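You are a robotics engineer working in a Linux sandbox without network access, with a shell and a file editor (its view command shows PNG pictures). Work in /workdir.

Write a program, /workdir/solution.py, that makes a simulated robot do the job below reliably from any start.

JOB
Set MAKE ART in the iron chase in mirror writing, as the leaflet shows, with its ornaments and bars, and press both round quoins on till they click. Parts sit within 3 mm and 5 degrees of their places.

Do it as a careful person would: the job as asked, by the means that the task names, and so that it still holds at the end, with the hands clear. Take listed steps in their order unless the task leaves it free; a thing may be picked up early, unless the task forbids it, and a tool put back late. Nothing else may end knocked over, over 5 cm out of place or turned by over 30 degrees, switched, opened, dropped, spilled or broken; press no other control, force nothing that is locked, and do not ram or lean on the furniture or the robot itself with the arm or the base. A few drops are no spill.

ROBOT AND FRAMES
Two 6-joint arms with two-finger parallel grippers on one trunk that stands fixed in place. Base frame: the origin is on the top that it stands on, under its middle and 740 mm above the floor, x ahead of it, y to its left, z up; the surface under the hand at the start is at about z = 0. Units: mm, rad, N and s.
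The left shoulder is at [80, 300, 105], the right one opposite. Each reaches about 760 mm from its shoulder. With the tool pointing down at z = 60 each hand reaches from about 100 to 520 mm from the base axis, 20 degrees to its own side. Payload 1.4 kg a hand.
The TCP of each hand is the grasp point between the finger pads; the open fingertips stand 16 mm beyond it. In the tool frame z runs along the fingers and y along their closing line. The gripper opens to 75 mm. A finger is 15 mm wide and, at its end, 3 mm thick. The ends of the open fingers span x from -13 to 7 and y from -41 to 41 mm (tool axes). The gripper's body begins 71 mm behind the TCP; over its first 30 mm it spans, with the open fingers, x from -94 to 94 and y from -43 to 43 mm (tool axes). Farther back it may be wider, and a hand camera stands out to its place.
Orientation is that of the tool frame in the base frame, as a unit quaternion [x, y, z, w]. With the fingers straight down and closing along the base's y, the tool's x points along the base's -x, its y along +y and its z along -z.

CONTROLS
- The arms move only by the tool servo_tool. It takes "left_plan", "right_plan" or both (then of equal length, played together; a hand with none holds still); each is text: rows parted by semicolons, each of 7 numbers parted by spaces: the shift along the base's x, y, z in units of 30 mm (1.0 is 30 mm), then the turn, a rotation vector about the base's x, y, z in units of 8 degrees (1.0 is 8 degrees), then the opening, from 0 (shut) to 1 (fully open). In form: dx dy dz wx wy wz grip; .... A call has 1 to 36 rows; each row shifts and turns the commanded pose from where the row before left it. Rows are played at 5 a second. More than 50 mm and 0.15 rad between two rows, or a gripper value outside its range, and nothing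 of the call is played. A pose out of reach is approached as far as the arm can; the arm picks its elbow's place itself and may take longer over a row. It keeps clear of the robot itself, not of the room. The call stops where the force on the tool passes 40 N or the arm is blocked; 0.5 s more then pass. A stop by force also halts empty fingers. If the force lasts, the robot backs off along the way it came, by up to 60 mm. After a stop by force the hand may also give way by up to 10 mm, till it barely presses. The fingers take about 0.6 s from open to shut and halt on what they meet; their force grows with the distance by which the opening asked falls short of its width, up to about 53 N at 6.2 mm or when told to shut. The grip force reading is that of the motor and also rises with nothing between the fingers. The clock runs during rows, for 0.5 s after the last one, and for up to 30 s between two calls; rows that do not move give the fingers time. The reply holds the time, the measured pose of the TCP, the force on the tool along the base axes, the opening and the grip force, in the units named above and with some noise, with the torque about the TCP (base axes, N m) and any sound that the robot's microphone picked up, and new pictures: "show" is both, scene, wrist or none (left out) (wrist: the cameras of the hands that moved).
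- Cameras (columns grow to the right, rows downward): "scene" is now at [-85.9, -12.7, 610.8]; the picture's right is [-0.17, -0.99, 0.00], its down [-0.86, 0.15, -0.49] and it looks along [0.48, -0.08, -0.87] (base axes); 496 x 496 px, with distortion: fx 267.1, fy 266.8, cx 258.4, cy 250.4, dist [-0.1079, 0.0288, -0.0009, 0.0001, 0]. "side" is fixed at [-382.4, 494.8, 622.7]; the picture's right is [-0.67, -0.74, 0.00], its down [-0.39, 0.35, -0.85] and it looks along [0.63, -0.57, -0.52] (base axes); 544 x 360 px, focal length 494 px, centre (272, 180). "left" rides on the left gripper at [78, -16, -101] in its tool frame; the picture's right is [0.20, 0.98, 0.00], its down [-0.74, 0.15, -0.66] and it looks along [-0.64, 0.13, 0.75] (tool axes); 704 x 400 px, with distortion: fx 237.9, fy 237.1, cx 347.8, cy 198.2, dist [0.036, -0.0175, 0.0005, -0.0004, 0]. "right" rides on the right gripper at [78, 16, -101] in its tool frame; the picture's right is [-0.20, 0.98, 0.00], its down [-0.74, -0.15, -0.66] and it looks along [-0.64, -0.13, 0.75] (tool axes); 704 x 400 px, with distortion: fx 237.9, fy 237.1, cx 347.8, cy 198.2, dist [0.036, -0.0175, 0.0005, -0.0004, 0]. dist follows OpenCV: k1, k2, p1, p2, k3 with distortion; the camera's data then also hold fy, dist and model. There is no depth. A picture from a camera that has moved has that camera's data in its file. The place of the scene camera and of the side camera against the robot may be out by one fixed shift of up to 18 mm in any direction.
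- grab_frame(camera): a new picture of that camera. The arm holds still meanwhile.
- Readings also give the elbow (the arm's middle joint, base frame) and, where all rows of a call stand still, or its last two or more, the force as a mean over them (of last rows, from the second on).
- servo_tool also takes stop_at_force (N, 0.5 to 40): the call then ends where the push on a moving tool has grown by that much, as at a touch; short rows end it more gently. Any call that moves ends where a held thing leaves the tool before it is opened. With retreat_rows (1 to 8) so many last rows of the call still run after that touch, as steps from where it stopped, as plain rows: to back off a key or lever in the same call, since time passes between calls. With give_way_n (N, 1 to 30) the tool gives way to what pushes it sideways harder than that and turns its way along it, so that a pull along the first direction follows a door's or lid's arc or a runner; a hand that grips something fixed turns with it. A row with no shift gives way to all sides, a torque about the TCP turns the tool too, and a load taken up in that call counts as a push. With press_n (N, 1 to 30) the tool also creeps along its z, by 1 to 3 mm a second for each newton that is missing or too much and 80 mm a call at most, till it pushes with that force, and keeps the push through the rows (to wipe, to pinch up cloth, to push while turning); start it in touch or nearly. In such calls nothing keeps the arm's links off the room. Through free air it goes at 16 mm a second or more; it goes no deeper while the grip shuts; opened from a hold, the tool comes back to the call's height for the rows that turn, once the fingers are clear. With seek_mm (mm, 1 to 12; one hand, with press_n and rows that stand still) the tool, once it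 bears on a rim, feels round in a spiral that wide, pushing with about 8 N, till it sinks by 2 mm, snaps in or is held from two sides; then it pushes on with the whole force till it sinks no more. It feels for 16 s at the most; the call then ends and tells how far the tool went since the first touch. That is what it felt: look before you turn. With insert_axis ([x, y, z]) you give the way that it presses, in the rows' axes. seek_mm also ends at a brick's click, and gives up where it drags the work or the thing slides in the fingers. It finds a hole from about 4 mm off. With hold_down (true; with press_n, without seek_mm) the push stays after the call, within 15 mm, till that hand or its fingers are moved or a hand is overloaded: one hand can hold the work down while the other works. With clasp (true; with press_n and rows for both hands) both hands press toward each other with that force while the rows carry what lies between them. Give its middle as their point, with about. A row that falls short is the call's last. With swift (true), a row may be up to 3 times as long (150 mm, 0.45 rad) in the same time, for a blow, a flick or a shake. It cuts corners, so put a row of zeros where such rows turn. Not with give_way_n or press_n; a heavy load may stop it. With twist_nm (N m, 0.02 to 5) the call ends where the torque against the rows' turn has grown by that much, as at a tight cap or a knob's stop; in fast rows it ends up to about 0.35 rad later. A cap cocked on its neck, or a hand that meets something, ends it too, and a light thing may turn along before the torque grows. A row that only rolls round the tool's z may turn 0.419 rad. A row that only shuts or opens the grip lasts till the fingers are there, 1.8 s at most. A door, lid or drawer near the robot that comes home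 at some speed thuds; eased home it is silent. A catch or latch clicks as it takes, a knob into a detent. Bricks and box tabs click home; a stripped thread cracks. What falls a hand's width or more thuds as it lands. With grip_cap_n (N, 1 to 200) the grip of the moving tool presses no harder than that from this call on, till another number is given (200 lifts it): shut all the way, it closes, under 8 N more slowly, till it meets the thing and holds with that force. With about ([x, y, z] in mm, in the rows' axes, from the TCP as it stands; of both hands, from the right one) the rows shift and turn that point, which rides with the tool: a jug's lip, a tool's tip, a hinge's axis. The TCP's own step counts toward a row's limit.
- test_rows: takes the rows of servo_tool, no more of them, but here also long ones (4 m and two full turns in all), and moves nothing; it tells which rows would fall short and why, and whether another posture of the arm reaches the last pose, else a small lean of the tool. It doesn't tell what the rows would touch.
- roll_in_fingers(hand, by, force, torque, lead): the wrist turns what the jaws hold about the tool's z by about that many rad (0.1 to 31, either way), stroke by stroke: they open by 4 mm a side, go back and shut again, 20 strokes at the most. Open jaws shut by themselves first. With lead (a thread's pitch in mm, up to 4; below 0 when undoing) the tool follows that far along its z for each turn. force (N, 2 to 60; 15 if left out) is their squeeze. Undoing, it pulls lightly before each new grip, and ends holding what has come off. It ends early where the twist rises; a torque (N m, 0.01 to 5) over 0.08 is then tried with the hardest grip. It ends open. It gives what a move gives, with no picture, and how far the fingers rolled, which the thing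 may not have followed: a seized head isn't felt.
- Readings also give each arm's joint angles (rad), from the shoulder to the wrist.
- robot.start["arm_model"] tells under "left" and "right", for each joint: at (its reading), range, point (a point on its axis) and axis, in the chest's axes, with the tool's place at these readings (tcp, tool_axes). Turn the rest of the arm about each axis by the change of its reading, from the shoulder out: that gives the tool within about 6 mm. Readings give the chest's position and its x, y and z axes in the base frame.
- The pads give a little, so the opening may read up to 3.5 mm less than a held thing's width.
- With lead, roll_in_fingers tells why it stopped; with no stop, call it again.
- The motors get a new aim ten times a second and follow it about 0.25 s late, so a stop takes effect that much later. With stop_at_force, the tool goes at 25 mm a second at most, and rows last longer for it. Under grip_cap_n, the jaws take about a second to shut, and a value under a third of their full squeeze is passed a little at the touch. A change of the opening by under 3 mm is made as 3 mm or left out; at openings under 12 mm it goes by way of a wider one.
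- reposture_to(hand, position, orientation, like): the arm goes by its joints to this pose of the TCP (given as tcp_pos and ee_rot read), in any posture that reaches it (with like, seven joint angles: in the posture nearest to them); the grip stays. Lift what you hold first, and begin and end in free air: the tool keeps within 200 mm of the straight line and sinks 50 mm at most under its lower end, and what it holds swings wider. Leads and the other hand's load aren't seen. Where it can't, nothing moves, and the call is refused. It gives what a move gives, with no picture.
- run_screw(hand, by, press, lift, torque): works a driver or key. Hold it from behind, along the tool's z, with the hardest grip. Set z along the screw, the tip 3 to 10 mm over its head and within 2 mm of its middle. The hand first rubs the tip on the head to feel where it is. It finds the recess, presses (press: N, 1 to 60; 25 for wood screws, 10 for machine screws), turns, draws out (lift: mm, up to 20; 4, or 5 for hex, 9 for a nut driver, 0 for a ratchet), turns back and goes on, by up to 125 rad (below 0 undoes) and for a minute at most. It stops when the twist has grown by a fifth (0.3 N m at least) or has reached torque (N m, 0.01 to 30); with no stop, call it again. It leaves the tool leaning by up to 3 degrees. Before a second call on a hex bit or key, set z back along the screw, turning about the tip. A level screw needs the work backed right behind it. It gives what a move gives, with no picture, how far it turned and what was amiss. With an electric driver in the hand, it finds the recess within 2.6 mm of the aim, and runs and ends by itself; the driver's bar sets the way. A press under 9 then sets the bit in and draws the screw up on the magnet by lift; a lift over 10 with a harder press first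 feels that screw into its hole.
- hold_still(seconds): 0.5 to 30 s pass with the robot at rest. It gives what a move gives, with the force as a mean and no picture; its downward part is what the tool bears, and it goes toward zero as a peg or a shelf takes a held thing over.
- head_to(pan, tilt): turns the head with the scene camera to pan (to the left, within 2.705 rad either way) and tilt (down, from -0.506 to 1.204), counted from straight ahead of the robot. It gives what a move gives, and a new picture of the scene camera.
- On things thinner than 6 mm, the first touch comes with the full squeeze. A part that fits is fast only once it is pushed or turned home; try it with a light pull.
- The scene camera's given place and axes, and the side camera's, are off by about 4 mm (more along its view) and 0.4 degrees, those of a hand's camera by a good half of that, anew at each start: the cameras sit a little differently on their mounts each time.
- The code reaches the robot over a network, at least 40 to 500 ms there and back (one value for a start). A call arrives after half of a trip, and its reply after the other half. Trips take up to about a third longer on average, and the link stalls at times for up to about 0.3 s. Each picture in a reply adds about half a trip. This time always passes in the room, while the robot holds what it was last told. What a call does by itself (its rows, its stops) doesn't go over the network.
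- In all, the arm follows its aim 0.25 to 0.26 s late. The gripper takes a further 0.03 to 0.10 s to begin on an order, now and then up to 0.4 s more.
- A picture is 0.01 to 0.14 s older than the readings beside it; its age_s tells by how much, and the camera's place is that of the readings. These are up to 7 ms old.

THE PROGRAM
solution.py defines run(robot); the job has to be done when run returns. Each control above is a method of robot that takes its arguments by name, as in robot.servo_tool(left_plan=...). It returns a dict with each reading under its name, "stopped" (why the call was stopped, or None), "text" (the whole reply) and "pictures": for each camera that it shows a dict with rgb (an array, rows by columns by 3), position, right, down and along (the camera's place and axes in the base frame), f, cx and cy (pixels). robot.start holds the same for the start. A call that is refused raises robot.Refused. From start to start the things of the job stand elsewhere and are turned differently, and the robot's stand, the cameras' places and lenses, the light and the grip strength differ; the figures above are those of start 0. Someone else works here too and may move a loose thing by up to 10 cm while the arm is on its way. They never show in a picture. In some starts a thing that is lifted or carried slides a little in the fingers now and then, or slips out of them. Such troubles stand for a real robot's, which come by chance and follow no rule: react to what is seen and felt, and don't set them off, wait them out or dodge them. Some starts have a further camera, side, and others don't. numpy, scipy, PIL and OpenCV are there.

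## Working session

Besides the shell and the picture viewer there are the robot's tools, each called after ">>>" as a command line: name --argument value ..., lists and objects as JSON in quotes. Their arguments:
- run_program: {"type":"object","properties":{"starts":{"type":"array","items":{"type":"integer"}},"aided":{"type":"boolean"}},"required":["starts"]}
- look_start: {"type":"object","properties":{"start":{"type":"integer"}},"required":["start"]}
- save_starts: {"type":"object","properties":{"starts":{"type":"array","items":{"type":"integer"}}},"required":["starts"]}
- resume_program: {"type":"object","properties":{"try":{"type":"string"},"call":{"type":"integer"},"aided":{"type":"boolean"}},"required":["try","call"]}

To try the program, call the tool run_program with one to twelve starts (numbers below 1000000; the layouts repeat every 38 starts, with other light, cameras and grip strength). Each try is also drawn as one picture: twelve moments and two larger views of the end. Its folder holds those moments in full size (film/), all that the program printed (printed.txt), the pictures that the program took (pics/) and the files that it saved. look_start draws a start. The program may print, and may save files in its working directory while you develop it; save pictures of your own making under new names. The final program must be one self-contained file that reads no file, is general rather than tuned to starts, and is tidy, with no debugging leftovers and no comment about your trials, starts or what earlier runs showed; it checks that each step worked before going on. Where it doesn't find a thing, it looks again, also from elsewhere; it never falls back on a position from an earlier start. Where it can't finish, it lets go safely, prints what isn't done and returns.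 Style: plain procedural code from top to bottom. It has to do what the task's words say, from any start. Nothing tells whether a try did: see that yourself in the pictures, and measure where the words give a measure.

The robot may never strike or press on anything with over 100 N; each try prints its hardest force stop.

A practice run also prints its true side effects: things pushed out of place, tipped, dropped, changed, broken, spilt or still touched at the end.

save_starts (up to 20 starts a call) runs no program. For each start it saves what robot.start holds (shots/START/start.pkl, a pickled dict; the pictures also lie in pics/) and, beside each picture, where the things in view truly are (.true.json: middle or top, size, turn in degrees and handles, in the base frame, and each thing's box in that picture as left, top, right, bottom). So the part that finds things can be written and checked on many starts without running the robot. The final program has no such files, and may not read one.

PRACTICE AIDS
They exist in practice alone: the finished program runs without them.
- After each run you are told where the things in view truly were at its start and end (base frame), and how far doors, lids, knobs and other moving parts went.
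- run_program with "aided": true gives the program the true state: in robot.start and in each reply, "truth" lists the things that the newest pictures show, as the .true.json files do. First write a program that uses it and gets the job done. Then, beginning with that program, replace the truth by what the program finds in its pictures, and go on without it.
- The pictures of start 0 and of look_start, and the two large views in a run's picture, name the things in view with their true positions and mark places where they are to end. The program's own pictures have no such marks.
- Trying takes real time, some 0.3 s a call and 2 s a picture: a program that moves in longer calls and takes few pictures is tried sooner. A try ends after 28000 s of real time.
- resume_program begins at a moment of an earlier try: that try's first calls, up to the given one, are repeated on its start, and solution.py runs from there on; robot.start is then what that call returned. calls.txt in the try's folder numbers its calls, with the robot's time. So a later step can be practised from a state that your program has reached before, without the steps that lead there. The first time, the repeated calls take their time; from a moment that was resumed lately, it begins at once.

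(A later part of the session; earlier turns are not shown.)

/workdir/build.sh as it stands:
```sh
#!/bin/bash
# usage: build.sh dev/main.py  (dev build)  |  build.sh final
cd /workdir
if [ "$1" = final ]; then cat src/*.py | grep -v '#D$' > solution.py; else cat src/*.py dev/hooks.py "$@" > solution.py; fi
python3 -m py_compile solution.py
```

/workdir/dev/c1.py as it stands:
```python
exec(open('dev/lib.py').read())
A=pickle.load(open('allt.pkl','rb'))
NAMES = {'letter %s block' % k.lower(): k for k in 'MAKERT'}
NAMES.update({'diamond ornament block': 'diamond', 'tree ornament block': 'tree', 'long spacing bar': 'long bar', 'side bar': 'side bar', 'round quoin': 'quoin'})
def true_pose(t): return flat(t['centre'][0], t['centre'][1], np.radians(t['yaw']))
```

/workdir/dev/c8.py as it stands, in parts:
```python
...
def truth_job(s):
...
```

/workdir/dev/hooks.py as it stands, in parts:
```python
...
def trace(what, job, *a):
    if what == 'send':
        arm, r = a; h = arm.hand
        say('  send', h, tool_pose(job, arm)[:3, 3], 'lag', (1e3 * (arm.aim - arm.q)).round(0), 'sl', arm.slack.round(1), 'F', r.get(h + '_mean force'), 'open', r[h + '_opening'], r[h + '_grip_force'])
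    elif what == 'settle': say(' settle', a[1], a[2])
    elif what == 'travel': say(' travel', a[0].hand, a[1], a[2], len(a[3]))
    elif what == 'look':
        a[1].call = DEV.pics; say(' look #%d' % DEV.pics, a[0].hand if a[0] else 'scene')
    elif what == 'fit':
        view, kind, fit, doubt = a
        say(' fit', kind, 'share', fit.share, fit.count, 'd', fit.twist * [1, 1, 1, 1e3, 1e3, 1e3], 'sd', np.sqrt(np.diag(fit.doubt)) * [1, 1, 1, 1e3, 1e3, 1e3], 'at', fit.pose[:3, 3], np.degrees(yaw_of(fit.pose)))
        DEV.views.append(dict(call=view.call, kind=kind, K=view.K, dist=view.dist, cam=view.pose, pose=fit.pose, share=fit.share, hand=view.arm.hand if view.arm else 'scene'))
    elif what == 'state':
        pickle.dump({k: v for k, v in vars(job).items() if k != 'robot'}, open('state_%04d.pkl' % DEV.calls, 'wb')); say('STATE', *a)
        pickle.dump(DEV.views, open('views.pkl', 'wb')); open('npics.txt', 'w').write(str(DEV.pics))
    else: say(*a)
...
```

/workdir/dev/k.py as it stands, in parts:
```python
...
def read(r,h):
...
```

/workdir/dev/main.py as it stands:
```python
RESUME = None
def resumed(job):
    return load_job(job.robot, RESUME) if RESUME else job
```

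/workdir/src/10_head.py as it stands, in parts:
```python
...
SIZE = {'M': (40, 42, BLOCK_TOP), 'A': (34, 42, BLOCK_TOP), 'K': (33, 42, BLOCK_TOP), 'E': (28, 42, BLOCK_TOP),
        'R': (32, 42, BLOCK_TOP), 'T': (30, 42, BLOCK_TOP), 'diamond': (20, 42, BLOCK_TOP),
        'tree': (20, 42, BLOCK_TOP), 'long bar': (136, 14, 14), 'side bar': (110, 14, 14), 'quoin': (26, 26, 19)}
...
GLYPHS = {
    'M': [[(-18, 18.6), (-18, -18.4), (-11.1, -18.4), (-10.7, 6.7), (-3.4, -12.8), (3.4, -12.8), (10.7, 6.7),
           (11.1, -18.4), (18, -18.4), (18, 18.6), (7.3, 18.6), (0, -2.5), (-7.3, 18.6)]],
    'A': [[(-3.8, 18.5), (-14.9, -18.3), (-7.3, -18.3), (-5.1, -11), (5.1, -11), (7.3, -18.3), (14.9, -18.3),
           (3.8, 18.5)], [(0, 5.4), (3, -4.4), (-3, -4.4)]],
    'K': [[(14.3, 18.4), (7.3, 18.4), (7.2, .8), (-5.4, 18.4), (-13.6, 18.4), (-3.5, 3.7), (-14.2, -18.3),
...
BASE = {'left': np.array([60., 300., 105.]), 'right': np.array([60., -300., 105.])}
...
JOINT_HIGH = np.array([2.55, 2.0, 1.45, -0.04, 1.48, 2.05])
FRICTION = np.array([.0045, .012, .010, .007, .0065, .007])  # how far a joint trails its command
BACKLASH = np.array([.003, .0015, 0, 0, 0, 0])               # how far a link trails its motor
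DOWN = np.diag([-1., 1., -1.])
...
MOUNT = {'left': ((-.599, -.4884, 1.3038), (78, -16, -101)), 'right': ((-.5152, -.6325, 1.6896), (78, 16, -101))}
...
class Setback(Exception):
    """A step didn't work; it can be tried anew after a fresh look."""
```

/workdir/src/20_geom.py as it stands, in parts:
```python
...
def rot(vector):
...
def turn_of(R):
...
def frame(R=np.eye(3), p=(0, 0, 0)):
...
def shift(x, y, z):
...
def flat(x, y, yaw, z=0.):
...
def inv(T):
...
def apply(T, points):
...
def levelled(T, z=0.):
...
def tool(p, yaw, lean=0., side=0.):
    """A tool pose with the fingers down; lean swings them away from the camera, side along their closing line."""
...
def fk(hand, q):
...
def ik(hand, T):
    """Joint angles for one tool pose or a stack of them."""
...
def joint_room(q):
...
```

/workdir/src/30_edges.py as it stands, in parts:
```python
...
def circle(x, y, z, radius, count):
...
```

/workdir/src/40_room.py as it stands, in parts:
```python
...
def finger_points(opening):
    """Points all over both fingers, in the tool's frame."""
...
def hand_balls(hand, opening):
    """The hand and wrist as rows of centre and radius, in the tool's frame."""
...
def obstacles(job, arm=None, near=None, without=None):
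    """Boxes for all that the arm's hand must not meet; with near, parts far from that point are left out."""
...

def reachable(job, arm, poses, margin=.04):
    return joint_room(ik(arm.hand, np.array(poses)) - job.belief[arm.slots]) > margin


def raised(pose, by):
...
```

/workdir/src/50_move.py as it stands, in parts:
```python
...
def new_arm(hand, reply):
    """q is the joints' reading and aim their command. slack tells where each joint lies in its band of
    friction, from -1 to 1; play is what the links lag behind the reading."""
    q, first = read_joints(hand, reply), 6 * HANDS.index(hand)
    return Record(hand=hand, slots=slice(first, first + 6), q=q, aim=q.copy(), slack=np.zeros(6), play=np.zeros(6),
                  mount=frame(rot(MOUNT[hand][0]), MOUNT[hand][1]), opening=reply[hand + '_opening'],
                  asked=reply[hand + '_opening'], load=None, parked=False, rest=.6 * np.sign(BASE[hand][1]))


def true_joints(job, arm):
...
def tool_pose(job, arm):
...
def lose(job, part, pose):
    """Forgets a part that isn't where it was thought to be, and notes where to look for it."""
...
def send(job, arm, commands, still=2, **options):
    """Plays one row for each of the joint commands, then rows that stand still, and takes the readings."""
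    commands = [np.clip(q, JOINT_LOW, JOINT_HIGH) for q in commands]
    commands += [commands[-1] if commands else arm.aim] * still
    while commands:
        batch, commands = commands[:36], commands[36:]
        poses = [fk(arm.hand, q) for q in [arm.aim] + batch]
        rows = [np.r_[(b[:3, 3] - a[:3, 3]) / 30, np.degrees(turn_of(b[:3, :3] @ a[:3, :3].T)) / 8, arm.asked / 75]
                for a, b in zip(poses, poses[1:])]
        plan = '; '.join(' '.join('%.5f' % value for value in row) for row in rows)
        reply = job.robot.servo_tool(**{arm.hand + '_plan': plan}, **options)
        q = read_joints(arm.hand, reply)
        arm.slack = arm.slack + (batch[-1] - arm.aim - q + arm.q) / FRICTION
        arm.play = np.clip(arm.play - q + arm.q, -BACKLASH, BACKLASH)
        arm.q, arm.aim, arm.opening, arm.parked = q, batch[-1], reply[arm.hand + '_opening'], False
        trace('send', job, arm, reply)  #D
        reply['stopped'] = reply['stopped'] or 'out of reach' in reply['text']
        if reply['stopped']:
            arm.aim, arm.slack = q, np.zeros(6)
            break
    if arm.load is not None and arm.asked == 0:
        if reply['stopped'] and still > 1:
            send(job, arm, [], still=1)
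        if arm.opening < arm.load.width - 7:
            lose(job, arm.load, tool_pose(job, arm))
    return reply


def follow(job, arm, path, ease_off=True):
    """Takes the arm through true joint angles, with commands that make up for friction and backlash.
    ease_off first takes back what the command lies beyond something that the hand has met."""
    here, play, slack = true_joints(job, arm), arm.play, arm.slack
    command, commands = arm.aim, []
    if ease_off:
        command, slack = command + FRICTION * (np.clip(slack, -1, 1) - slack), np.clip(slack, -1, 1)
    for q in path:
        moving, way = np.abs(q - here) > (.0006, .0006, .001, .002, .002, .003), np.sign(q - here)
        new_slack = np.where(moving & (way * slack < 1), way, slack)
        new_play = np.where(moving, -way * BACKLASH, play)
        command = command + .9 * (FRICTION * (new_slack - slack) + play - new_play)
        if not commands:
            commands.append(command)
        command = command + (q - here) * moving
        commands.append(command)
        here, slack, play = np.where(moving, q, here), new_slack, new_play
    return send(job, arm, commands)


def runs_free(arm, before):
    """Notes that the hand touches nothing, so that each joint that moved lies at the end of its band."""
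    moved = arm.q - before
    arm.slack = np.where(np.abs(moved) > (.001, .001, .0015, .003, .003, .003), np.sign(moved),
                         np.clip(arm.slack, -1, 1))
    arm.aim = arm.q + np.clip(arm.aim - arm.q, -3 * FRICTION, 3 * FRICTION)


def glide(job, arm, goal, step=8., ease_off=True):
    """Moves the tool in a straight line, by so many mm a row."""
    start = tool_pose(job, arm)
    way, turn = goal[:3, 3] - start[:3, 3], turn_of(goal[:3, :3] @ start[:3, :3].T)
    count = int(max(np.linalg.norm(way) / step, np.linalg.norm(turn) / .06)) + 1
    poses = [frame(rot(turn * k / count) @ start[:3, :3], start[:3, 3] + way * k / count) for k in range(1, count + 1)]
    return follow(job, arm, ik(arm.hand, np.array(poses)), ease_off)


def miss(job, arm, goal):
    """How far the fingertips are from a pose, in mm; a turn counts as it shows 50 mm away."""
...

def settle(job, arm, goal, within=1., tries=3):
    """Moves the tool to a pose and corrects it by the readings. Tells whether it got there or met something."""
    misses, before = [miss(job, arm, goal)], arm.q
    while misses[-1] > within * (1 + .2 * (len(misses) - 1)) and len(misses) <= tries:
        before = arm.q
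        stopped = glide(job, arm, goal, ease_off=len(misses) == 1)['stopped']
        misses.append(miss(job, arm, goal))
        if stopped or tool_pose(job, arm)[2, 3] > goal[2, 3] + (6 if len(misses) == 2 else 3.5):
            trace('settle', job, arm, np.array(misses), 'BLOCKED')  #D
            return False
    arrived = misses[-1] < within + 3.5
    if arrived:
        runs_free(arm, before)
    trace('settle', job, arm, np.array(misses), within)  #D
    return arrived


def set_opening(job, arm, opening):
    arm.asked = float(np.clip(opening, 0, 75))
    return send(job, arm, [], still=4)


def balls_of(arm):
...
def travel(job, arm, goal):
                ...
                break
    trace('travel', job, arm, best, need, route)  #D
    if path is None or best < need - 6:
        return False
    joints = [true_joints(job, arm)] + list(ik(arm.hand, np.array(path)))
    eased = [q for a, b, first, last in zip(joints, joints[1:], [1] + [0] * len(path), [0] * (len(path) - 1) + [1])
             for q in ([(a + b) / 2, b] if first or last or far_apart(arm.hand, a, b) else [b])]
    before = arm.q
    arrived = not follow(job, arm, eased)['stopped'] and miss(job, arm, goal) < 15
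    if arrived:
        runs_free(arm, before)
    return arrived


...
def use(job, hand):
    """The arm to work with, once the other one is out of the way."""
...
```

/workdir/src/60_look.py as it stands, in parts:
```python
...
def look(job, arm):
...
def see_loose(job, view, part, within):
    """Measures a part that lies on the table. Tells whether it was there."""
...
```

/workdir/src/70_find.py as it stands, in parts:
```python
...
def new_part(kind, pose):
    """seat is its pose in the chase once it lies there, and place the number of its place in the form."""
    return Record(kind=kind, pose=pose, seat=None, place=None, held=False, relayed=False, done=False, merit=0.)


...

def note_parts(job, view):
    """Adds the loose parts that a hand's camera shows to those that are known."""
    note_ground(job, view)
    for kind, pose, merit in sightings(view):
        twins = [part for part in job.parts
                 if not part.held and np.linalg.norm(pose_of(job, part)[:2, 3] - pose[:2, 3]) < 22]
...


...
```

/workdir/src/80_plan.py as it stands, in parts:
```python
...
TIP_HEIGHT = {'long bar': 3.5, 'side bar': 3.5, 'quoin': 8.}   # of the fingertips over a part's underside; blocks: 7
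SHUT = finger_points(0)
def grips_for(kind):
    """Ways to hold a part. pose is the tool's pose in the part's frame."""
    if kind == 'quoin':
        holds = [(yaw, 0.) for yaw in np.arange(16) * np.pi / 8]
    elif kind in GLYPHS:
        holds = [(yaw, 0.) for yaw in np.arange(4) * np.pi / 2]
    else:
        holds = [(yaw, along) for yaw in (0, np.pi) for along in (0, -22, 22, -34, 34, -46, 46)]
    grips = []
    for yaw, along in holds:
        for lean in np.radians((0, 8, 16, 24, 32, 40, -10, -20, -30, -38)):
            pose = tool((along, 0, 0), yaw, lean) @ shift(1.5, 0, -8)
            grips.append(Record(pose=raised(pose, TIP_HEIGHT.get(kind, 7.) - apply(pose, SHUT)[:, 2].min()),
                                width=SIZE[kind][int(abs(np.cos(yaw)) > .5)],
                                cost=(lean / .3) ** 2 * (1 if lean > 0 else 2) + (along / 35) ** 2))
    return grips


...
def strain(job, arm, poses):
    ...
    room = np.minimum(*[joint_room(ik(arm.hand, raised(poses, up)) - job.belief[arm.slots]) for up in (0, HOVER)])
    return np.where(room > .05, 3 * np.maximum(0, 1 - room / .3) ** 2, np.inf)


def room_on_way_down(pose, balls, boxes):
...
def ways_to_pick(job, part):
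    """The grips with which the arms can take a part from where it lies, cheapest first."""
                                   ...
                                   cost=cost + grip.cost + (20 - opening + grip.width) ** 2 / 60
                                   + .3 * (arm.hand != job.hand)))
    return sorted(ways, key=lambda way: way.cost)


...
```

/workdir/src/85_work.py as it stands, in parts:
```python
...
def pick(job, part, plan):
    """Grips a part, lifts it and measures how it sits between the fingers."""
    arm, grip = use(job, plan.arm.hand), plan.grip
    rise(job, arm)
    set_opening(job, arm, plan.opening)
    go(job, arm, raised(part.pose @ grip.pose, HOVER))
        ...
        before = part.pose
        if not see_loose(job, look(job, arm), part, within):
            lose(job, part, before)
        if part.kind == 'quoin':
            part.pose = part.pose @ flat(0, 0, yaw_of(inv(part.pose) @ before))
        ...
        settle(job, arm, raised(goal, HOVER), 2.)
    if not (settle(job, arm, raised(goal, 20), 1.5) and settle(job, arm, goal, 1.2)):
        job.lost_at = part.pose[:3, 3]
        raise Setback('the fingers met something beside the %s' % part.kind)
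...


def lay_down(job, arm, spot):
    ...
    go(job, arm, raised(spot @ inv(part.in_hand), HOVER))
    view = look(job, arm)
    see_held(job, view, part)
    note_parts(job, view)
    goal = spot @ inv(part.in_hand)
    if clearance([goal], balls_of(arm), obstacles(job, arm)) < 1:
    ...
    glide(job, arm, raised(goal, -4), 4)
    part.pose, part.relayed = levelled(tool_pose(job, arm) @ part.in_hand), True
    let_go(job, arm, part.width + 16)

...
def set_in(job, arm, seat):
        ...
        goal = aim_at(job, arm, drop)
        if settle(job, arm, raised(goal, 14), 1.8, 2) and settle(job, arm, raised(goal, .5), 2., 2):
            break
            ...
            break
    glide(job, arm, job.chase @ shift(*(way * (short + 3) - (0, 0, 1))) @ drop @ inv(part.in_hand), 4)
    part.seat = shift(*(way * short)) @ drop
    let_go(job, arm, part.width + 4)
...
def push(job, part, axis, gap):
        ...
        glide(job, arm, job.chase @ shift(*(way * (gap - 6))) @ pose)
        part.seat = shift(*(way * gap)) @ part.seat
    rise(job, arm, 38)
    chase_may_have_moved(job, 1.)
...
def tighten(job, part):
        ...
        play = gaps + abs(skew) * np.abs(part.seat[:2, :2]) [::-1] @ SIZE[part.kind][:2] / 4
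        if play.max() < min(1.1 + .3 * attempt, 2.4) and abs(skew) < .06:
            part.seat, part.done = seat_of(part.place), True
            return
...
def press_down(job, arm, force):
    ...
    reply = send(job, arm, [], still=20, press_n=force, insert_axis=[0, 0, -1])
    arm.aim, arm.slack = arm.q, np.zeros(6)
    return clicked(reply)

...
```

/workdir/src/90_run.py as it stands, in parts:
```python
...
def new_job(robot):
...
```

```bash
cd /workdir && cat > dev/f2.py <<'EOF'
def resumed(job): return job
def run(robot):
    job = new_job(robot); out = []
    arm = job.arms['left']
    glide(job, arm, tool(BASE['left'] + (230, 0, -20), 0), 15)
    rnd = np.random.default_rng(0)
    start = fk('left', arm.aim)
    while len(out) < 700:
        r, z = rnd.uniform(60, 190), rnd.uniform(15, 90)
        a = rnd.uniform(-.4, .4)
        T = flat(60, 300, a) @ frame(rot([rnd.uniform(-.3, .3), 0, 0]) @ rot([0, rnd.uniform(-.3, .8), 0]), (r, 0, z)) @ tool((0, 0, 0), rnd.uniform(-2, 2))
        q = ik('left', T)
        if joint_room(q) < .02: continue
        poses = [fk('left', x) for x in np.linspace(arm.aim, q, 5)]
        rows = [np.r_[(b[:3, 3] - a[:3, 3]) / 30, np.degrees(turn_of(b[:3, :3] @ a[:3, :3].T)) / 8, 60 / 75] for a, b in zip(poses, poses[1:])]
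        try:
            rep = robot.test_rows(left_plan='; '.join(' '.join('%.5f' % v for v in row) for row in rows))
        except robot.Refused as e:
            print(e); continue
        if len(out) < 6: print(rep['text'][:500], list(rep))
        out.append((T, q, rep['text']))
    pickle.dump(out, open('self.pkl', 'wb'))
EOF
./build.sh dev/f2.py
```

```text
(no output)
```

>>> run_program --starts '[29]' --aided true

```text
start 29: the program ran to its end; ended at 106 s after 701 calls; force stops 0; side effects: none; picture: runs/017_start29/film.png
truly, at the start (base frame, mm): iron chase middle [305.0, -94.0, 8.0], turned -90.0 degrees; letter m block middle [79.0, -126.0, 12.0], turned -57.0 degrees; letter a block middle [372.0, 67.0, 12.0], turned 160.0 degrees; letter k block middle [129.0, -42.0, 12.0], turned -70.0 degrees; letter e block middle [153.0, 311.0, 12.0], turned -16.0 degrees; diamond ornament block middle [257.0, 78.0, 12.0], turned 173.0 degrees; letter a block middle [368.0, 184.0, 12.0], turned -75.0 degrees; letter r block middle [133.0, 168.0, 12.0], turned -86.0 degrees; letter t block middle [318.0, 325.0, 12.0], turned 75.0 degrees; tree ornament block middle [294.0, 221.0, 12.0], turned -31.0 degrees; long spacing bar middle [405.0, -225.0, 7.0], turned 5.0 degrees; long spacing bar middle [173.0, -339.0, 7.0], turned -76.0 degrees; side bar middle [362.0, -291.0, 7.0], turned -152.0 degrees; round quoin middle [163.0, -176.0, 10.0], turned -60.0 degrees; round quoin middle [310.0, -449.0, 10.0], turned 150.0 degrees; ink tin middle [634.0, 370.0, 28.0], turned 0.0 degrees
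truly, at the end (base frame, mm): iron chase middle [305.0, -94.0, 8.0], turned -90.0 degrees; letter m block middle [79.0, -126.0, 12.0], turned -57.0 degrees; letter a block middle [372.0, 67.0, 12.0], turned 160.0 degrees; letter k block middle [129.0, -42.0, 12.0], turned -70.0 degrees; letter e block middle [153.0, 311.0, 12.0], turned -16.0 degrees; diamond ornament block middle [257.0, 78.0, 12.0], turned 173.0 degrees; letter a block middle [368.0, 184.0, 12.0], turned -75.0 degrees; letter r block middle [133.0, 168.0, 12.0], turned -86.0 degrees; letter t block middle [318.0, 325.0, 12.0], turned 75.0 degrees; tree ornament block middle [294.0, 221.0, 12.0], turned -31.0 degrees; long spacing bar middle [405.0, -225.0, 7.0], turned 5.0 degrees; long spacing bar middle [173.0, -339.0, 7.0], turned -76.0 degrees; side bar middle [362.0, -291.0, 7.0], turned -152.0 degrees; round quoin middle [163.0, -176.0, 10.0], turned -60.0 degrees; round quoin middle [310.0, -449.0, 10.0], turned 150.0 degrees; leaflet middle [596.0, -101.0, 133.0], turned -91.0 degrees
every row is in reach ['stopped', 'text', 'every row is in reach', 'truth', 'pictures']
every row is in reach ['stopped', 'text', 'every row is in reach', 'truth', 'pictures']
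every row is in reach ['stopped', 'text', 'every row is in reach', 'truth', 'pictures']
every row is in reach ['stopped', 'text', 'every row is in reach', 'truth', 'pictures']
every row is in reach ['stopped', 'text', 'every row is in reach', 'truth', 'pictures']
every row is in reach ['stopped', 'text', 'every row is in reach', 'truth', 'pictures']
```

```bash
cd /workdir && cat > /tmp/q.py <<'EOF'
exec(open('dev/lib.py').read())
D=pickle.load(open('runs/017_start29/self.pkl','rb'))
import collections,re
print(collections.Counter(re.sub(r'[\d.]+','#',d[2])[:200] for d in D).most_common(12))
bad=np.array(['body' in d[2] for d in D]); print(bad.mean())
T=np.array([d[0] for d in D])
r=np.linalg.norm(T[:,:2,3]-(60,300),axis=1)
for lo in range(40,200,10):
    m=(r>lo)&(r<=lo+10)
    if m.any(): print(lo,m.sum(),bad[m].mean().round(2))
EOF
python3 /tmp/q.py; sed -n '545,560p' runs/015_start29/trace.txt | cut -c1-200
```

```text
[('every row is in reach', 436), ("left hand would fall short: row # (row #: the arm would meet the robot's body; short by # mm and # rad; no clear posture reaches the last pose from here)", 77), ("left hand would fall short: row #, # (row #: the arm would meet the robot's body; short by # mm and # rad; no clear posture reaches the last pose from here)", 58), ("left hand would fall short: row # (row #: the arm would meet the robot's body; short by # mm and # rad; no clear posture reaches the last pose from here; it does with the tool turned by [-#, #, #] rad", 41), ("left hand would fall short: row # (row #: the arm would meet the robot's body; short by # mm and # rad; no clear posture reaches the last pose from here; it does with the tool turned by [-#, #, -#] ra", 32), ("left hand would fall short: row # (row #: the arm would meet the robot's body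; short by # mm and # rad; no clear posture reaches the last pose from here; it does with the tool turned by [#, #, #] rad ", 12), ("left hand would fall short: row # (row #: the arm would meet the robot's body; short by # mm and # rad; no clear posture reaches the last pose from here; it does with the tool turned by [#, #, -#] rad", 11), ("left hand would fall short: row #, # (row #: the arm would meet the robot's body; short by # mm and # rad; no clear posture reaches the last pose from here; it does with the tool turned by [-#, #, -#]", 11), ("left hand would fall short: row #, # (row #: the arm would meet the robot's body; short by # mm and # rad; no clear posture reaches the last pose from here; it does with the tool turned by [-#, #, #] ", 8), ("left hand would fall short: row #, # (row #: the arm would meet the robot's body; short by # mm and # rad; no clear posture reaches the last pose from here; it does with the tool turned by [#, #, #] r", 6), ("left hand would fall short: row #, #, # (row #: the arm would meet the robot's body; short by # mm and # rad; no clear posture reaches the last pose from here)", 4), ("left hand would fall short: row #, # (row #: the arm would meet the robot's body; short by # mm and # rad; no clear posture reaches the last pose from here; it does with the tool turned by [#, #, -#] ", 3)]
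0.37714285714285717
60 48 0.98
70 67 0.91
80 52 0.79
90 47 0.66
100 56 0.61
110 61 0.31
120 50 0.34
130 67 0.13
140 49 0.04
150 46 0.02
160 48 0.04
170 61 0.0
180 48 0.0
[245 493s]  travel right 17.79 8.0 0
[246 499s]   send right [ 211.62 -404.39  139.05] lag [ -9. -13.  13.   5.   1.   5.] sl [-1.4 -0.3 -0.2  1.8 -0.1  0.1] F [2.74, 0.04, 1.33] open 74.9 0.1
[247 500s]   send left [207.67 404.36 138.47] lag [-9.  0.  0.  2.  4. 14.] sl [-0.5 -0.7  0.3  0.3  1.1  1. ] F [1.1, 0.12, 0.68] open 61.9 0.0
[247 500s]  travel left 12.24 8.0 0
[248 504s]   send left [147.02 313.19  59.07] lag [ -6.  16.   9. -14.   7. -10.] sl [ 0.1  0.6  1.2 -2.   1.6 -2.4] F [0.9, 0.73, 1.62] open 61.9 0.2
[249 505s]   send left [147.02 313.25  59.07] lag [ -7.  16.   9. -14.   7.  -9.] sl [-1.1  1.   1.   1.   1.  -0.9] F [0.46, 0.8, 1.16] open 61.9 0.0
[249 505s]  look #65 left
[249 505s]  fit E share 0.98 139 d [ 0.63 -0.72  1.35 -0.08  0.57 -2.56] sd [0.17 0.18 0.71 6.48 6.1  8.79] at [144.7  314.71   4.25] -15.94
[250 507s]   send left [150.01 312.85  42.69] lag [ -4.  17.   8. -14.   7. -13.] sl [-0.5  1.   0.9  1.1  1.  -1.5] F [0.39, 0.74, 1.81] open 61.9 0.1
[251 508s]   send left [151.1  314.65  42.79] lag [-8. 15. -6. -1.  5. -4.] sl [-1.5  0.8 -0.5  2.9  0.7 -0.2] F [-2.31, -0.42, 0.14] open 61.9 0.0
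[252 510s]   send left [150.64 314.56  43.16] lag [-18.  -1.   8.  11.   5.   8.] sl [-3.7 -0.5  0.9  4.6  0.6  1.5] F [1.17, 0.21, -0.39] open 61.9 0.0
[252 510s]  settle [14.1   3.17  3.82  3.26] 1.5
[253 511s] TEXT servo_tool ["left hand out of reach, approached as far as the arm can: row 3 (row 3: the arm would meet the robot's body; short by 6.0 mm and 0.0 rad)"]
[253 511s]   send left [149.69 314.61  40.43] lag [-20.  66.  35. -68.   4.  12.] sl [ -2.5   4.6   3.7 -10.3   0.4   1.6] F None open 61.9 0.0
[253 511s]  settle [18.16 15.39] BLOCKED
[253 511s] SETBACK the fingers met something beside the E
```

```bash
cd /workdir && cat > /tmp/q.py <<'EOF'
exec(open('dev/lib.py').read())
from scipy.optimize import minimize
D=pickle.load(open('runs/017_start29/self.pkl','rb'))
bad=np.array(['body' in d[2] for d in D])
T=np.array([d[0] for d in D]); Q=np.array([d[1] for d in D])
def best(f):
    o=np.argsort(f); b=bad[o]; err=np.cumsum(~b)+(b.sum()-np.cumsum(b)); k=err.argmin(); return err[k],round(f[o][k],1)
def pts(P): return np.einsum('pij,nj->pni',T[:,:3,:3],np.array(P,float))+T[:,None,:3,3]
def cyl(P,h=1000): 
    X=pts(P); return np.hypot(np.hypot(X[...,0]-60,X[...,1]-300),np.maximum(X[...,2]-h,0))
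print('tcp',best(cyl([(0,0,0)]).min(1)))
F=finger_points(60); B=hand_balls('left',60)
for h in (20,40,60,80,100,150,1000):
  print(h,'fingers',best(cyl(F,h).min(1)),'all',best((cyl(B[:,:3],h)-B[:,3]).min(1)), 'nocam',best((cyl(B[:-3,:3],h)-B[:-3,3]).min(1)),'cam',best(cyl(B[-3:-2,:3],h).min(1)))
res=[]
for x in range(-90,91,15):
  for y in (0,15,30,45,60):
    for z in range(-180,21,15):
      res.append((best(cyl([(x,y,z),(x,-y,z)]).min(1)),x,y,z))
print(sorted(res)[:10])
rel=np.array([np.arctan2(t[1,3]-300,t[0,3]-60) for t in T])
r=np.linalg.norm(T[:,:2,3]-(60,300),axis=1)
im=np.full((700,1400,3),255,np.uint8)
pitch=Q[:,1:4].sum(1)
for i in range(len(D)):
    c=(0,0,255) if bad[i] else (0,160,0)
    cv2.circle(im,(int((r[i]-40)*4),int(350+Q[i,5]*160)),4,c,-1)
    cv2.circle(im,(700+int((r[i]-40)*4),int(450-pitch[i]*500)),4,c,-1)
cv2.imwrite('v/a.png',im)
EOF
python3 /tmp/q.py
```

```text
tcp (np.int64(102), np.float64(108.7))
20 fingers (np.int64(101), np.float64(86.9)) all (np.int64(97), np.float64(86.9)) nocam (np.int64(101), np.float64(86.9)) cam (np.int64(180), np.float64(168.6))
40 fingers (np.int64(100), np.float64(78.2)) all (np.int64(89), np.float64(78.2)) nocam (np.int64(100), np.float64(78.2)) cam (np.int64(176), np.float64(155.9))
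60 fingers (np.int64(94), np.float64(76.5)) all (np.int64(73), np.float64(76.2)) nocam (np.int64(95), np.float64(76.2)) cam (np.int64(176), np.float64(130.9))
80 fingers (np.int64(84), np.float64(73.4)) all (np.int64(63), np.float64(67.6)) nocam (np.int64(87), np.float64(67.6)) cam (np.int64(175), np.float64(115.7))
100 fingers (np.int64(77), np.float64(66.8)) all (np.int64(46), np.float64(63.8)) nocam (np.int64(75), np.float64(67.3)) cam (np.int64(171), np.float64(97.6))
150 fingers (np.int64(75), np.float64(65.9)) all (np.int64(42), np.float64(62.7)) nocam (np.int64(70), np.float64(63.7)) cam (np.int64(165), np.float64(81.8))
1000 fingers (np.int64(75), np.float64(65.9)) all (np.int64(44), np.float64(56.8)) nocam (np.int64(72), np.float64(63.6)) cam (np.int64(163), np.float64(80.5))
[((np.int64(45), np.float64(123.1)), -15, 0, -60), ((np.int64(50), np.float64(120.2)), -15, 0, -45), ((np.int64(53), np.float64(103.1)), 0, 15, -45), ((np.int64(53), np.float64(129.7)), -30, 0, -60), ((np.int64(53), np.float64(129.8)), -15, 0, -75), ((np.int64(55), np.float64(107.9)), 0, 15, -60), ((np.int64(56), np.float64(115.8)), -15, 15, -60), ((np.int64(56), np.float64(115.8)), 0, 0, -45), ((np.int64(56), np.float64(122.9)), 0, 0, -75), ((np.int64(56), np.float64(138.3)), -30, 0, -75)]
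```

```bash
cd /workdir && cat > /tmp/q.py <<'EOF'
exec(open('dev/lib.py').read())
from scipy.optimize import minimize, differential_evolution
D=pickle.load(open('runs/017_start29/self.pkl','rb'))
bad=np.array(['body' in d[2] for d in D])
T=np.array([d[0] for d in D]); Q=np.array([d[1] for d in D])
def pts(P): return np.einsum('pij,nj->pni',T[:,:3,:3],np.array(P,float))+T[:,None,:3,3]
def cyl(P,h=1000): 
    X=pts(P); return np.hypot(np.hypot(X[...,0]-60,X[...,1]-300),np.maximum(X[...,2]-h,0))
def f(p):
    x,y,z,R,Rc,fy,fz,Rf,h,fx=p
    return np.min([cyl([(x,y,z),(x,-y,z)],h).min(1)-R, cyl([(78,-16,-101)],h).min(1)-Rc, cyl([(fx,fy,fz),(fx,-fy,fz)],h).min(1)-Rf],0)
def loss(p): return np.logaddexp(0,f(p)*np.where(bad,1,-1)/1.5).sum()
r=differential_evolution(loss,[(-60,20),(0,50),(-130,-30),(60,160),(30,120),(0,50),(-50,20),(40,130),(40,300),(-30,10)],seed=0,maxiter=150,popsize=12)
print(r.x,r.fun,((f(r.x)<0)!=bad).sum(), f(r.x)[(f(r.x)<0)!=bad])
A=pickle.load(open('allt.pkl','rb'))
print(type(A), list(A)[:2] if isinstance(A,dict) else None)
EOF
python3 /tmp/q.py; cat dev/c8.py
```

```text
[-19.91  21.9  -53.69 108.03  75.88   0.     6.32  75.18 123.73  -2.2 ] 100.7700558881364 30 [-0.32 -0.51  3.7   3.01  8.26 -6.03 -3.71 -2.05  9.51  6.03  5.78  2.6   3.5  -6.91 -6.87  8.38 -0.44 -9.29  1.8  -4.38  7.81 -2.25 -1.44 -1.8  -3.67  7.85  4.36  3.71 -0.61  1.04]
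<class 'dict'> [0, 1]
exec(open('dev/c1.py').read())
def seat_of(place): return flat(*place[1:], FLOOR)
def truth_job(s):
    st=pickle.load(open(f'shots/{s}/start.pkl','rb'))
    job=Record(arms={h:new_arm(h,st) for h in HANDS},belief=np.zeros(21),doubt=np.diag(FIRST_DOUBT**2),parts=[],hand='left',bare=np.zeros(GROUND.shape[:2],bool))
    v=scene_view(job,st);find_chase(job,[v]);assert find_leaflet(job,[v]);note_ground(job,v)
    T=[true_pose(t) for t in A[s] if 'chase' in t['name']][0];job.chase=T
    job.parts=[new_part(NAMES[t['name']],true_pose(t)) for t in A[s] if t['name'] in NAMES]
    return job
if __name__=='__main__':
  for s in map(int,sys.argv[1:]):
    t0=time.time();job=truth_job(s);out=[]
    for pl in PLACES:
        seat=seat_of(pl);txt=pl[0][:4]+':'
        for k in range(3):
            plans=[(p,plan_for(job,p,seat)) for p in loose_parts(job,pl[0])]
            ok=[x for x in plans if x[1]]
            if not ok:
                part=plans[0][0];txt+='NONE(%d,%d)'%(len(ways_to_pick(job,part)),len(ways_to_set(job,part,seat)))+str(part.pose[:2,3]);break
            part,plan=min(ok,key=lambda x:x[1].cost);job.hand=plan.arm.hand
            txt+='%s%.0f'%(job.hand[0],plan.cost)
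            if plan.spot is None: break
            part.pose=plan.spot;part.relayed=True;txt+='>'
        if pl[0]!='quoin':
            part.seat=shift(-4,-4,0)@seat
            for ax in (0,1):
                if plan_push(job,part,ax,4)[0] is None: txt+='!push%d'%ax
        part.seat=seat;out.append(txt)
    print(s,' '.join(out),'%.0fs'%(time.time()-t0),flush=True)
```

```bash
cd /workdir && python3 - <<'EOF'
def sub(f,a,b,c=1):
    s=open(f).read(); assert a in s,(f,a); open(f,'w').write(s.replace(a,b,c))
sub('src/40_room.py','''def reachable(job, arm, poses, margin=.04):
    return joint_room(ik(arm.hand, np.array(poses)) - job.belief[arm.slots]) > margin
''','''def foot_room(hand, poses):
    """About how much nearer to its own foot the arm would let its hand come, at each of the poses."""
    balls = np.array([(-20, 22, -54, 108), (-20, -22, -54, 108), (*MOUNT[hand][1], 76), (-2, 0, 6, 75)])
    points = np.einsum('pij,nj->pni', poses[:, :3, :3], balls[:, :3]) + poses[:, None, :3, 3] - BASE[hand]
    points[..., 2] = np.maximum(points[..., 2] - 19, 0)
    return (np.linalg.norm(points, axis=2) - balls[:, 3]).min(1)


def reachable(job, arm, poses, margin=.04):
    poses = np.array(poses)
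    return (joint_room(ik(arm.hand, poses) - job.belief[arm.slots]) > margin) & (foot_room(arm.hand, poses) > -8)
''')
sub('src/80_plan.py','''    if kind == 'quoin':
        holds = [(yaw, 0.) for yaw in np.arange(16) * np.pi / 8]
    elif kind in GLYPHS:
        holds = [(yaw, 0.) for yaw in np.arange(4) * np.pi / 2]
    else:
        holds = [(yaw, along) for yaw in (0, np.pi) for along in (0, -22, 22, -34, 34, -46, 46)]
    grips = []
    for yaw, along in holds:
        for lean in np.radians((0, 8, 16, 24, 32, 40, -10, -20, -30, -38)):
            pose = tool((along, 0, 0), yaw, lean) @ shift(1.5, 0, -8)
            grips.append(Record(pose=raised(pose, TIP_HEIGHT.get(kind, 7.) - apply(pose, SHUT)[:, 2].min()),
                                width=SIZE[kind][int(abs(np.cos(yaw)) > .5)],
                                cost=(lean / .3) ** 2 * (1 if lean > 0 else 2) + (along / 35) ** 2))
    return grips
''','''    grips, count = [], 16 if kind == 'quoin' else 4 if kind in GLYPHS else 2
    for yaw in np.arange(count) * 2 * np.pi / count:
        length, width = SIZE[kind][:2] if abs(np.cos(yaw)) > .5 else SIZE[kind][1::-1]
        for lean in np.radians((0, 8, 16, 24, 32, 40, -10, -20, -30, -38)):
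            places = (0, -22, 22, -34, 34, -46, 46) if length > 50 else (0,)
            if kind in GLYPHS and abs(lean) > .5:
                places = (0, np.sign(lean) * (8 - length / 2))
            for along in places:
                pose = flat(0, 0, yaw) @ tool((along, 0, 0), 0, lean) @ shift(1.5, 0, -8)
                pose = raised(pose, TIP_HEIGHT.get(kind, 7.) - apply(pose, SHUT)[:, 2].min())
                cost = (lean / .3) ** 2 * (1 if lean > 0 else 2) + (3.5 * along / length) ** 2
                grips.append(Record(pose=pose, width=width, cost=cost))
    return grips
''')
sub('src/80_plan.py','''    return np.where(room > .05, 3 * np.maximum(0, 1 - room / .3) ** 2, np.inf)
''','''    foot = foot_room(arm.hand, poses)
    cost = 3 * np.maximum(0, 1 - room / .3) ** 2 + 10 * np.maximum(0, 1 - foot / 18) ** 2
    return np.where((room > .05) & (foot > -8), cost, np.inf)
''')
EOF
cat > /tmp/q.py <<'EOF'
exec(open('dev/c8.py').read().split("if __name__")[0])
for s in range(38):
    near=[t for t in A[s] if t['name'] in NAMES and min(np.hypot(t['centre'][0]-60,abs(t['centre'][1])-300),999)<122]
    if not near: continue
    job=truth_job(s)
    for part in job.parts:
        r=np.hypot(part.pose[0,3]-60,abs(part.pose[1,3])-300)
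        if r<122:
            W=ways_to_pick(job,part)
            print(s,part.kind,part.pose[:2,3],'r %.0f'%r,len(W),[(w.arm.hand[0],round(w.cost,1),round(w.grip.cost,1),round(foot_room(w.arm.hand,(part.pose@w.grip.pose)[None])[0])) for w in W[:4]])
EOF
python3 /tmp/q.py 2>&1 | sed 's/np.float64//g'
```

```text
0 R [ 154. -262.] r 101 8 [('r', (6.7), (6.1), 23), ('r', (7.5), (6.9), 29), ('r', (8.5), (7.3), 13), ('r', (12.8), (9.8), 28)]
1 quoin [174. 257.] r 122 36 [('l', (0.2), (0.0), 15), ('l', (0.7), (0.7), 22), ('l', (1.0), (0.7), 15), ('l', (1.9), (0.2), 11)]
3 diamond [150. 329.] r 95 4 [('l', (7.6), (7.3), 20), ('l', (9.6), (6.1), 8), ('l', (10.5), (9.8), 21), ('l', (11.8), (10.9), 34)]
8 quoin [ 176. -316.] r 117 31 [('r', (1.3), (0.7), 15), ('r', (2.0), (0.7), 12), ('r', (3.0), (2.7), 20), ('r', (3.0), (2.7), 27)]
14 diamond [ 159. -276.] r 102 7 [('r', (6.7), (6.1), 24), ('r', (7.9), (7.3), 34), ('r', (12.8), (9.8), 28), ('r', (13.8), (6.2), 5)]
20 quoin [ 122. -381.] r 102 1 [('r', (20.8), (2.7), -5)]
21 E [146. 373.] r 113 12 [('l', (2.8), (2.7), 17), ('l', (5.5), (2.7), 10), ('l', (6.4), (6.1), 35), ('l', (7.0), (6.7), 40)]
24 long bar [ 170. -311.] r 111 29 [('r', (2.4), (2.1), 17), ('r', (2.5), (1.4), 13), ('r', (2.9), (1.4), 12), ('r', (3.8), (3.5), 19)]
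28 A [147. 292.] r 87 6 [('l', (7.5), (7.3), 24), ('l', (7.7), (6.1), 11), ('l', (10.8), (9.8), 14), ('l', (11.5), (10.9), 24)]
29 E [153. 311.] r 94 8 [('l', (9.9), (6.7), 8), ('l', (10.4), (9.8), 20), ('l', (10.6), (7.3), 8), ('l', (11.6), (10.3), 26)]
29 long bar [ 173. -339.] r 120 31 [('r', (0.6), (0.3), 23), ('r', (1.1), (0.8), 33), ('r', (1.3), (1.0), 26), ('r', (1.3), (1.0), 32)]
36 diamond [ 141. -238.] r 102 8 [('l', (5.4), (5.4), 378), ('l', (5.5), (5.5), 377), ('r', (11.0), (9.9), 31), ('r', (11.4), (9.8), 29)]
36 long bar [ 163. -364.] r 121 31 [('r', (0.6), (0.3), 23), ('r', (1.0), (0.5), 16), ('r', (1.1), (0.8), 32), ('r', (1.3), (1.0), 25)]
```

```bash
cd /workdir && python3 - <<'EOF'
def sub(f,a,b,c=1):
    s=open(f).read(); assert a in s,(f,a); open(f,'w').write(s.replace(a,b,c))
def between(f,a,b,new):
    s=open(f).read(); i=s.index(a); j=s.index(b,i); open(f,'w').write(s[:i]+new+s[j:])
sub('src/10_head.py',"FRICTION = np.array([.0045, .012, .010, .007, .0065, .007])  # how far a joint trails its command\n",
"FRICTION = np.array([.0045, .002, .006, .0065, .008, .0065])  # how far a joint trails its command,\nPER_REACH = np.array([0, 3e-5, 1.4e-5, 0, 0, 0])              # and how much more for each mm of reach\n")
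sub('src/10_head.py',"BACKLASH = np.array([.003, .0015, 0, 0, 0, 0])               #","BACKLASH = np.array([.003, .0015, 0, 0, 0, 0])                #")
sub('src/50_move.py','''    """q is the joints' reading and aim their command. slack tells where each joint lies in its band of
    friction, from -1 to 1; play is what the links lag behind the reading."""''','''    """q is the joints' reading, aim their command, and play what the links lag behind the reading."""''')
sub('src/50_move.py',"slack=np.zeros(6), play","play")
sub('src/50_move.py',"        arm.slack = arm.slack + (batch[-1] - arm.aim - q + arm.q) / FRICTION\n","")
sub('src/50_move.py',"arm.aim, arm.slack = q, np.zeros(6)","arm.aim = q")
between('src/50_move.py','def follow','def glide','''def friction(arm, q):
    return FRICTION + PER_REACH * np.linalg.norm(fk(arm.hand, q)[:2, 3] - BASE[arm.hand][:2])


def follow(job, arm, path, ease_off=True):
    """Takes the arm through true joint angles, with commands that make up for friction and backlash.
    ease_off first takes back what the command lies beyond something that the hand has met."""
    here, play, lead, commands = true_joints(job, arm), arm.play, arm.aim - arm.q, []
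    if ease_off:
        lead = np.clip(lead, -1.5 * friction(arm, here), 1.5 * friction(arm, here))
    for q in path:
        moving, way = np.abs(q - here) > (.0008, .001, .0015, .002, .002, .003), np.sign(q - here)
        lead = np.where(moving, way * np.maximum(friction(arm, q), way * lead - np.abs(q - here) / 2), lead)
        play = np.where(moving, -way * BACKLASH, play)
        if not commands:
            commands.append(here - job.belief[arm.slots] - play + lead)
        here = np.where(moving, q, here)
        commands.append(here - job.belief[arm.slots] - play + lead)
    return send(job, arm, commands)


def runs_free(arm):
    """Notes that the hand touches nothing, so that the command can't lie much beyond the friction."""
    lead, band = arm.aim - arm.q, friction(arm, arm.q)
    arm.aim = arm.q + np.clip(.8 * lead + .2 * np.clip(lead, -band, band), -2.5 * band, 2.5 * band)


''')
between('src/50_move.py','def settle','def set_opening','''def settle(job, arm, goal, within=1., tries=3):
    """Moves the tool to a pose and corrects it by the readings. Tells whether it got there or met something."""
    misses = [miss(job, arm, goal)]
    while misses[-1] > within * (1 + .25 * (len(misses) - 1)) and len(misses) <= tries:
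        stopped = glide(job, arm, goal, ease_off=len(misses) == 1)['stopped']
        misses.append(miss(job, arm, goal))
        if stopped or tool_pose(job, arm)[2, 3] > goal[2, 3] + (8 if len(misses) == 2 else 4):
            trace('settle', job, arm, np.array(misses), 'BLOCKED')  #D
            return False
    trace('settle', job, arm, np.array(misses), within)  #D
    return misses[-1] < within + 4


''')
sub('src/50_move.py','''    before = arm.q
    arrived = not follow''','''    arrived = not follow''')
sub('src/50_move.py',"runs_free(arm, before)","runs_free(arm)")
sub('src/85_work.py',"    arm.aim, arm.slack = arm.q, np.zeros(6)\n","    arm.aim = arm.q\n")
sub('dev/hooks.py'," 'sl', arm.slack.round(1),","")
sub('src/85_work.py',"settle(job, arm, raised(goal, .5), 2., 2):","settle(job, arm, raised(goal, 3), 2., 2):")
sub('src/85_work.py','''    glide(job, arm, job.chase @ shift(*(way * (short + 3) - (0, 0, 1))) @ drop @ inv(part.in_hand), 4)
''','''    for over, height in ((4, 3), (2, -1)) if way.any() else ((0, -1),):
        glide(job, arm, job.chase @ shift(*(way * (short + over) + (0, 0, height))) @ drop @ inv(part.in_hand), 4)
''')
# failed grips are not tried again
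sub('src/70_find.py',"relayed=False, done=False, merit=0.)","relayed=False, done=False, merit=0.,\n                  failed=[], pushes=[])")
sub('src/80_plan.py',"+ .3 * (arm.hand != job.hand)))","+ .3 * (arm.hand != job.hand) + 4 * part.failed.count((arm.hand, number))))")
sub('src/85_work.py','''    arm, grip = use(job, plan.arm.hand), plan.grip
''','''    arm, grip = use(job, plan.arm.hand), plan.grip
    part.failed.append((arm.hand, plan.number))
''')
sub('src/85_work.py','''    part.pose, part.relayed = levelled(tool_pose(job, arm) @ part.in_hand), True
''','''    part.pose, part.relayed = levelled(tool_pose(job, arm) @ part.in_hand), True
''')
sub('src/85_work.py','''        if not see_loose(job, look(job, arm), part, within):
            lose(job, part, before)
''','''        view = look(job, arm)
        if not see_loose(job, view, part, within):
            lose(job, part, before)
''')
sub('src/85_work.py','''    if not (settle(job, arm, raised(goal, 20), 1.5) and settle(job, arm, goal, 1.2)):
''','''    note_parts(job, view, part)
    if room_on_way_down(goal, balls_of(arm), obstacles(job, arm, goal[:3, 3], part)) < -1:
        raise Setback('something lies beside the %s' % part.kind)
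    if not (settle(job, arm, raised(goal, 20), 2.) and settle(job, arm, goal, 1.8)):
''')
sub('src/70_find.py','''def note_parts(job, view):
    """Adds the loose parts that a hand's camera shows to those that are known."""''','''def note_parts(job, view, without=None):
    """Adds the loose parts that a hand's camera shows to those that are known."""''')
sub('src/70_find.py',"        if any(part.seat is not None or part.merit >= merit and part.kind != kind for part in twins) or \\\n","        if any(part is without or part.seat is not None or part.merit >= merit and part.kind != kind\n               for part in twins) or \\\n")
sub('src/85_work.py','''        if play.max() < min(1.1 + .3 * attempt, 2.4) and abs(skew) < .06:
''','''        crosswise = int(part.kind == 'long bar')
        if part.kind not in GLYPHS and crosswise not in part.pushes and play.max() < 2:
            play[crosswise] = 3
        if play.max() < min(1.1 + .3 * attempt, 2.4) and abs(skew) < .06:
''')
sub('src/85_work.py','''        part.seat = shift(*(way * gap)) @ part.seat
''','''        part.seat, part.pushes = shift(*(way * gap)) @ part.seat, part.pushes + [axis]
''')
EOF
grep -n slack src/*.py dev/hooks.py; ./build.sh dev/main.py
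```

```text
(no output)
```

>>> run_program --starts '[29]'

```text
start 29: the program ran to its end; ended at 2170 s after 1143 calls; force stops 2, the hardest at 40 N; side effects: none; picture: runs/018_start29/film.png
truly, at the start (base frame, mm): iron chase middle [305.0, -94.0, 8.0], turned -90.0 degrees; letter m block middle [79.0, -126.0, 12.0], turned -57.0 degrees; letter a block middle [372.0, 67.0, 12.0], turned 160.0 degrees; letter k block middle [129.0, -42.0, 12.0], turned -70.0 degrees; letter e block middle [153.0, 311.0, 12.0], turned -16.0 degrees; diamond ornament block middle [257.0, 78.0, 12.0], turned 173.0 degrees; letter a block middle [368.0, 184.0, 12.0], turned -75.0 degrees; letter r block middle [133.0, 168.0, 12.0], turned -86.0 degrees; letter t block middle [318.0, 325.0, 12.0], turned 75.0 degrees; tree ornament block middle [294.0, 221.0, 12.0], turned -31.0 degrees; long spacing bar middle [405.0, -225.0, 7.0], turned 5.0 degrees; long spacing bar middle [173.0, -339.0, 7.0], turned -76.0 degrees; side bar middle [362.0, -291.0, 7.0], turned -152.0 degrees; round quoin middle [163.0, -176.0, 10.0], turned -60.0 degrees; round quoin middle [310.0, -449.0, 10.0], turned 150.0 degrees; ink tin middle [634.0, 370.0, 28.0], turned 0.0 degrees
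truly, at the end (base frame, mm): iron chase middle [306.0, -94.0, 8.0], turned -90.0 degrees; letter m block middle [355.0, -163.0, 17.0], turned -90.0 degrees; letter a block middle [355.0, -126.0, 17.0], turned -90.0 degrees; letter k block middle [355.0, -93.0, 17.0], turned -90.0 degrees; letter e block middle [355.0, -62.0, 17.0], turned -90.0 degrees; diamond ornament block middle [299.0, -173.0, 17.0], turned -90.0 degrees; letter a block middle [299.0, -147.0, 17.0], turned -90.0 degrees; letter r block middle [299.0, -113.0, 17.0], turned -90.0 degrees; letter t block middle [299.0, -82.0, 17.0], turned -90.0 degrees; tree ornament block middle [299.0, -57.0, 17.0], turned -90.0 degrees; long spacing bar middle [327.0, -115.0, 12.0], turned 90.0 degrees; long spacing bar middle [271.0, -115.0, 12.0], turned 90.0 degrees; side bar middle [321.0, -40.0, 12.0], turned -180.0 degrees; round quoin middle [249.0, -134.0, 18.0], turned 13.0 degrees; round quoin middle [320.0, -19.0, 15.0], turned -49.0 degrees; ink tin middle [634.0, 370.0, 28.0], turned 0.0 degrees
Trying again: the fingers met something beside the E
Trying again: the fingers met something beside the E
Trying again: the quoin does not go onto its pin
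Trying again: the quoin does not go onto its pin
Trying again: the quoin does not go onto its pin
Trying again: the quoin does not go onto its pin
Trying again: the quoin does not go onto its pin
Not done: a quoin did not click
```

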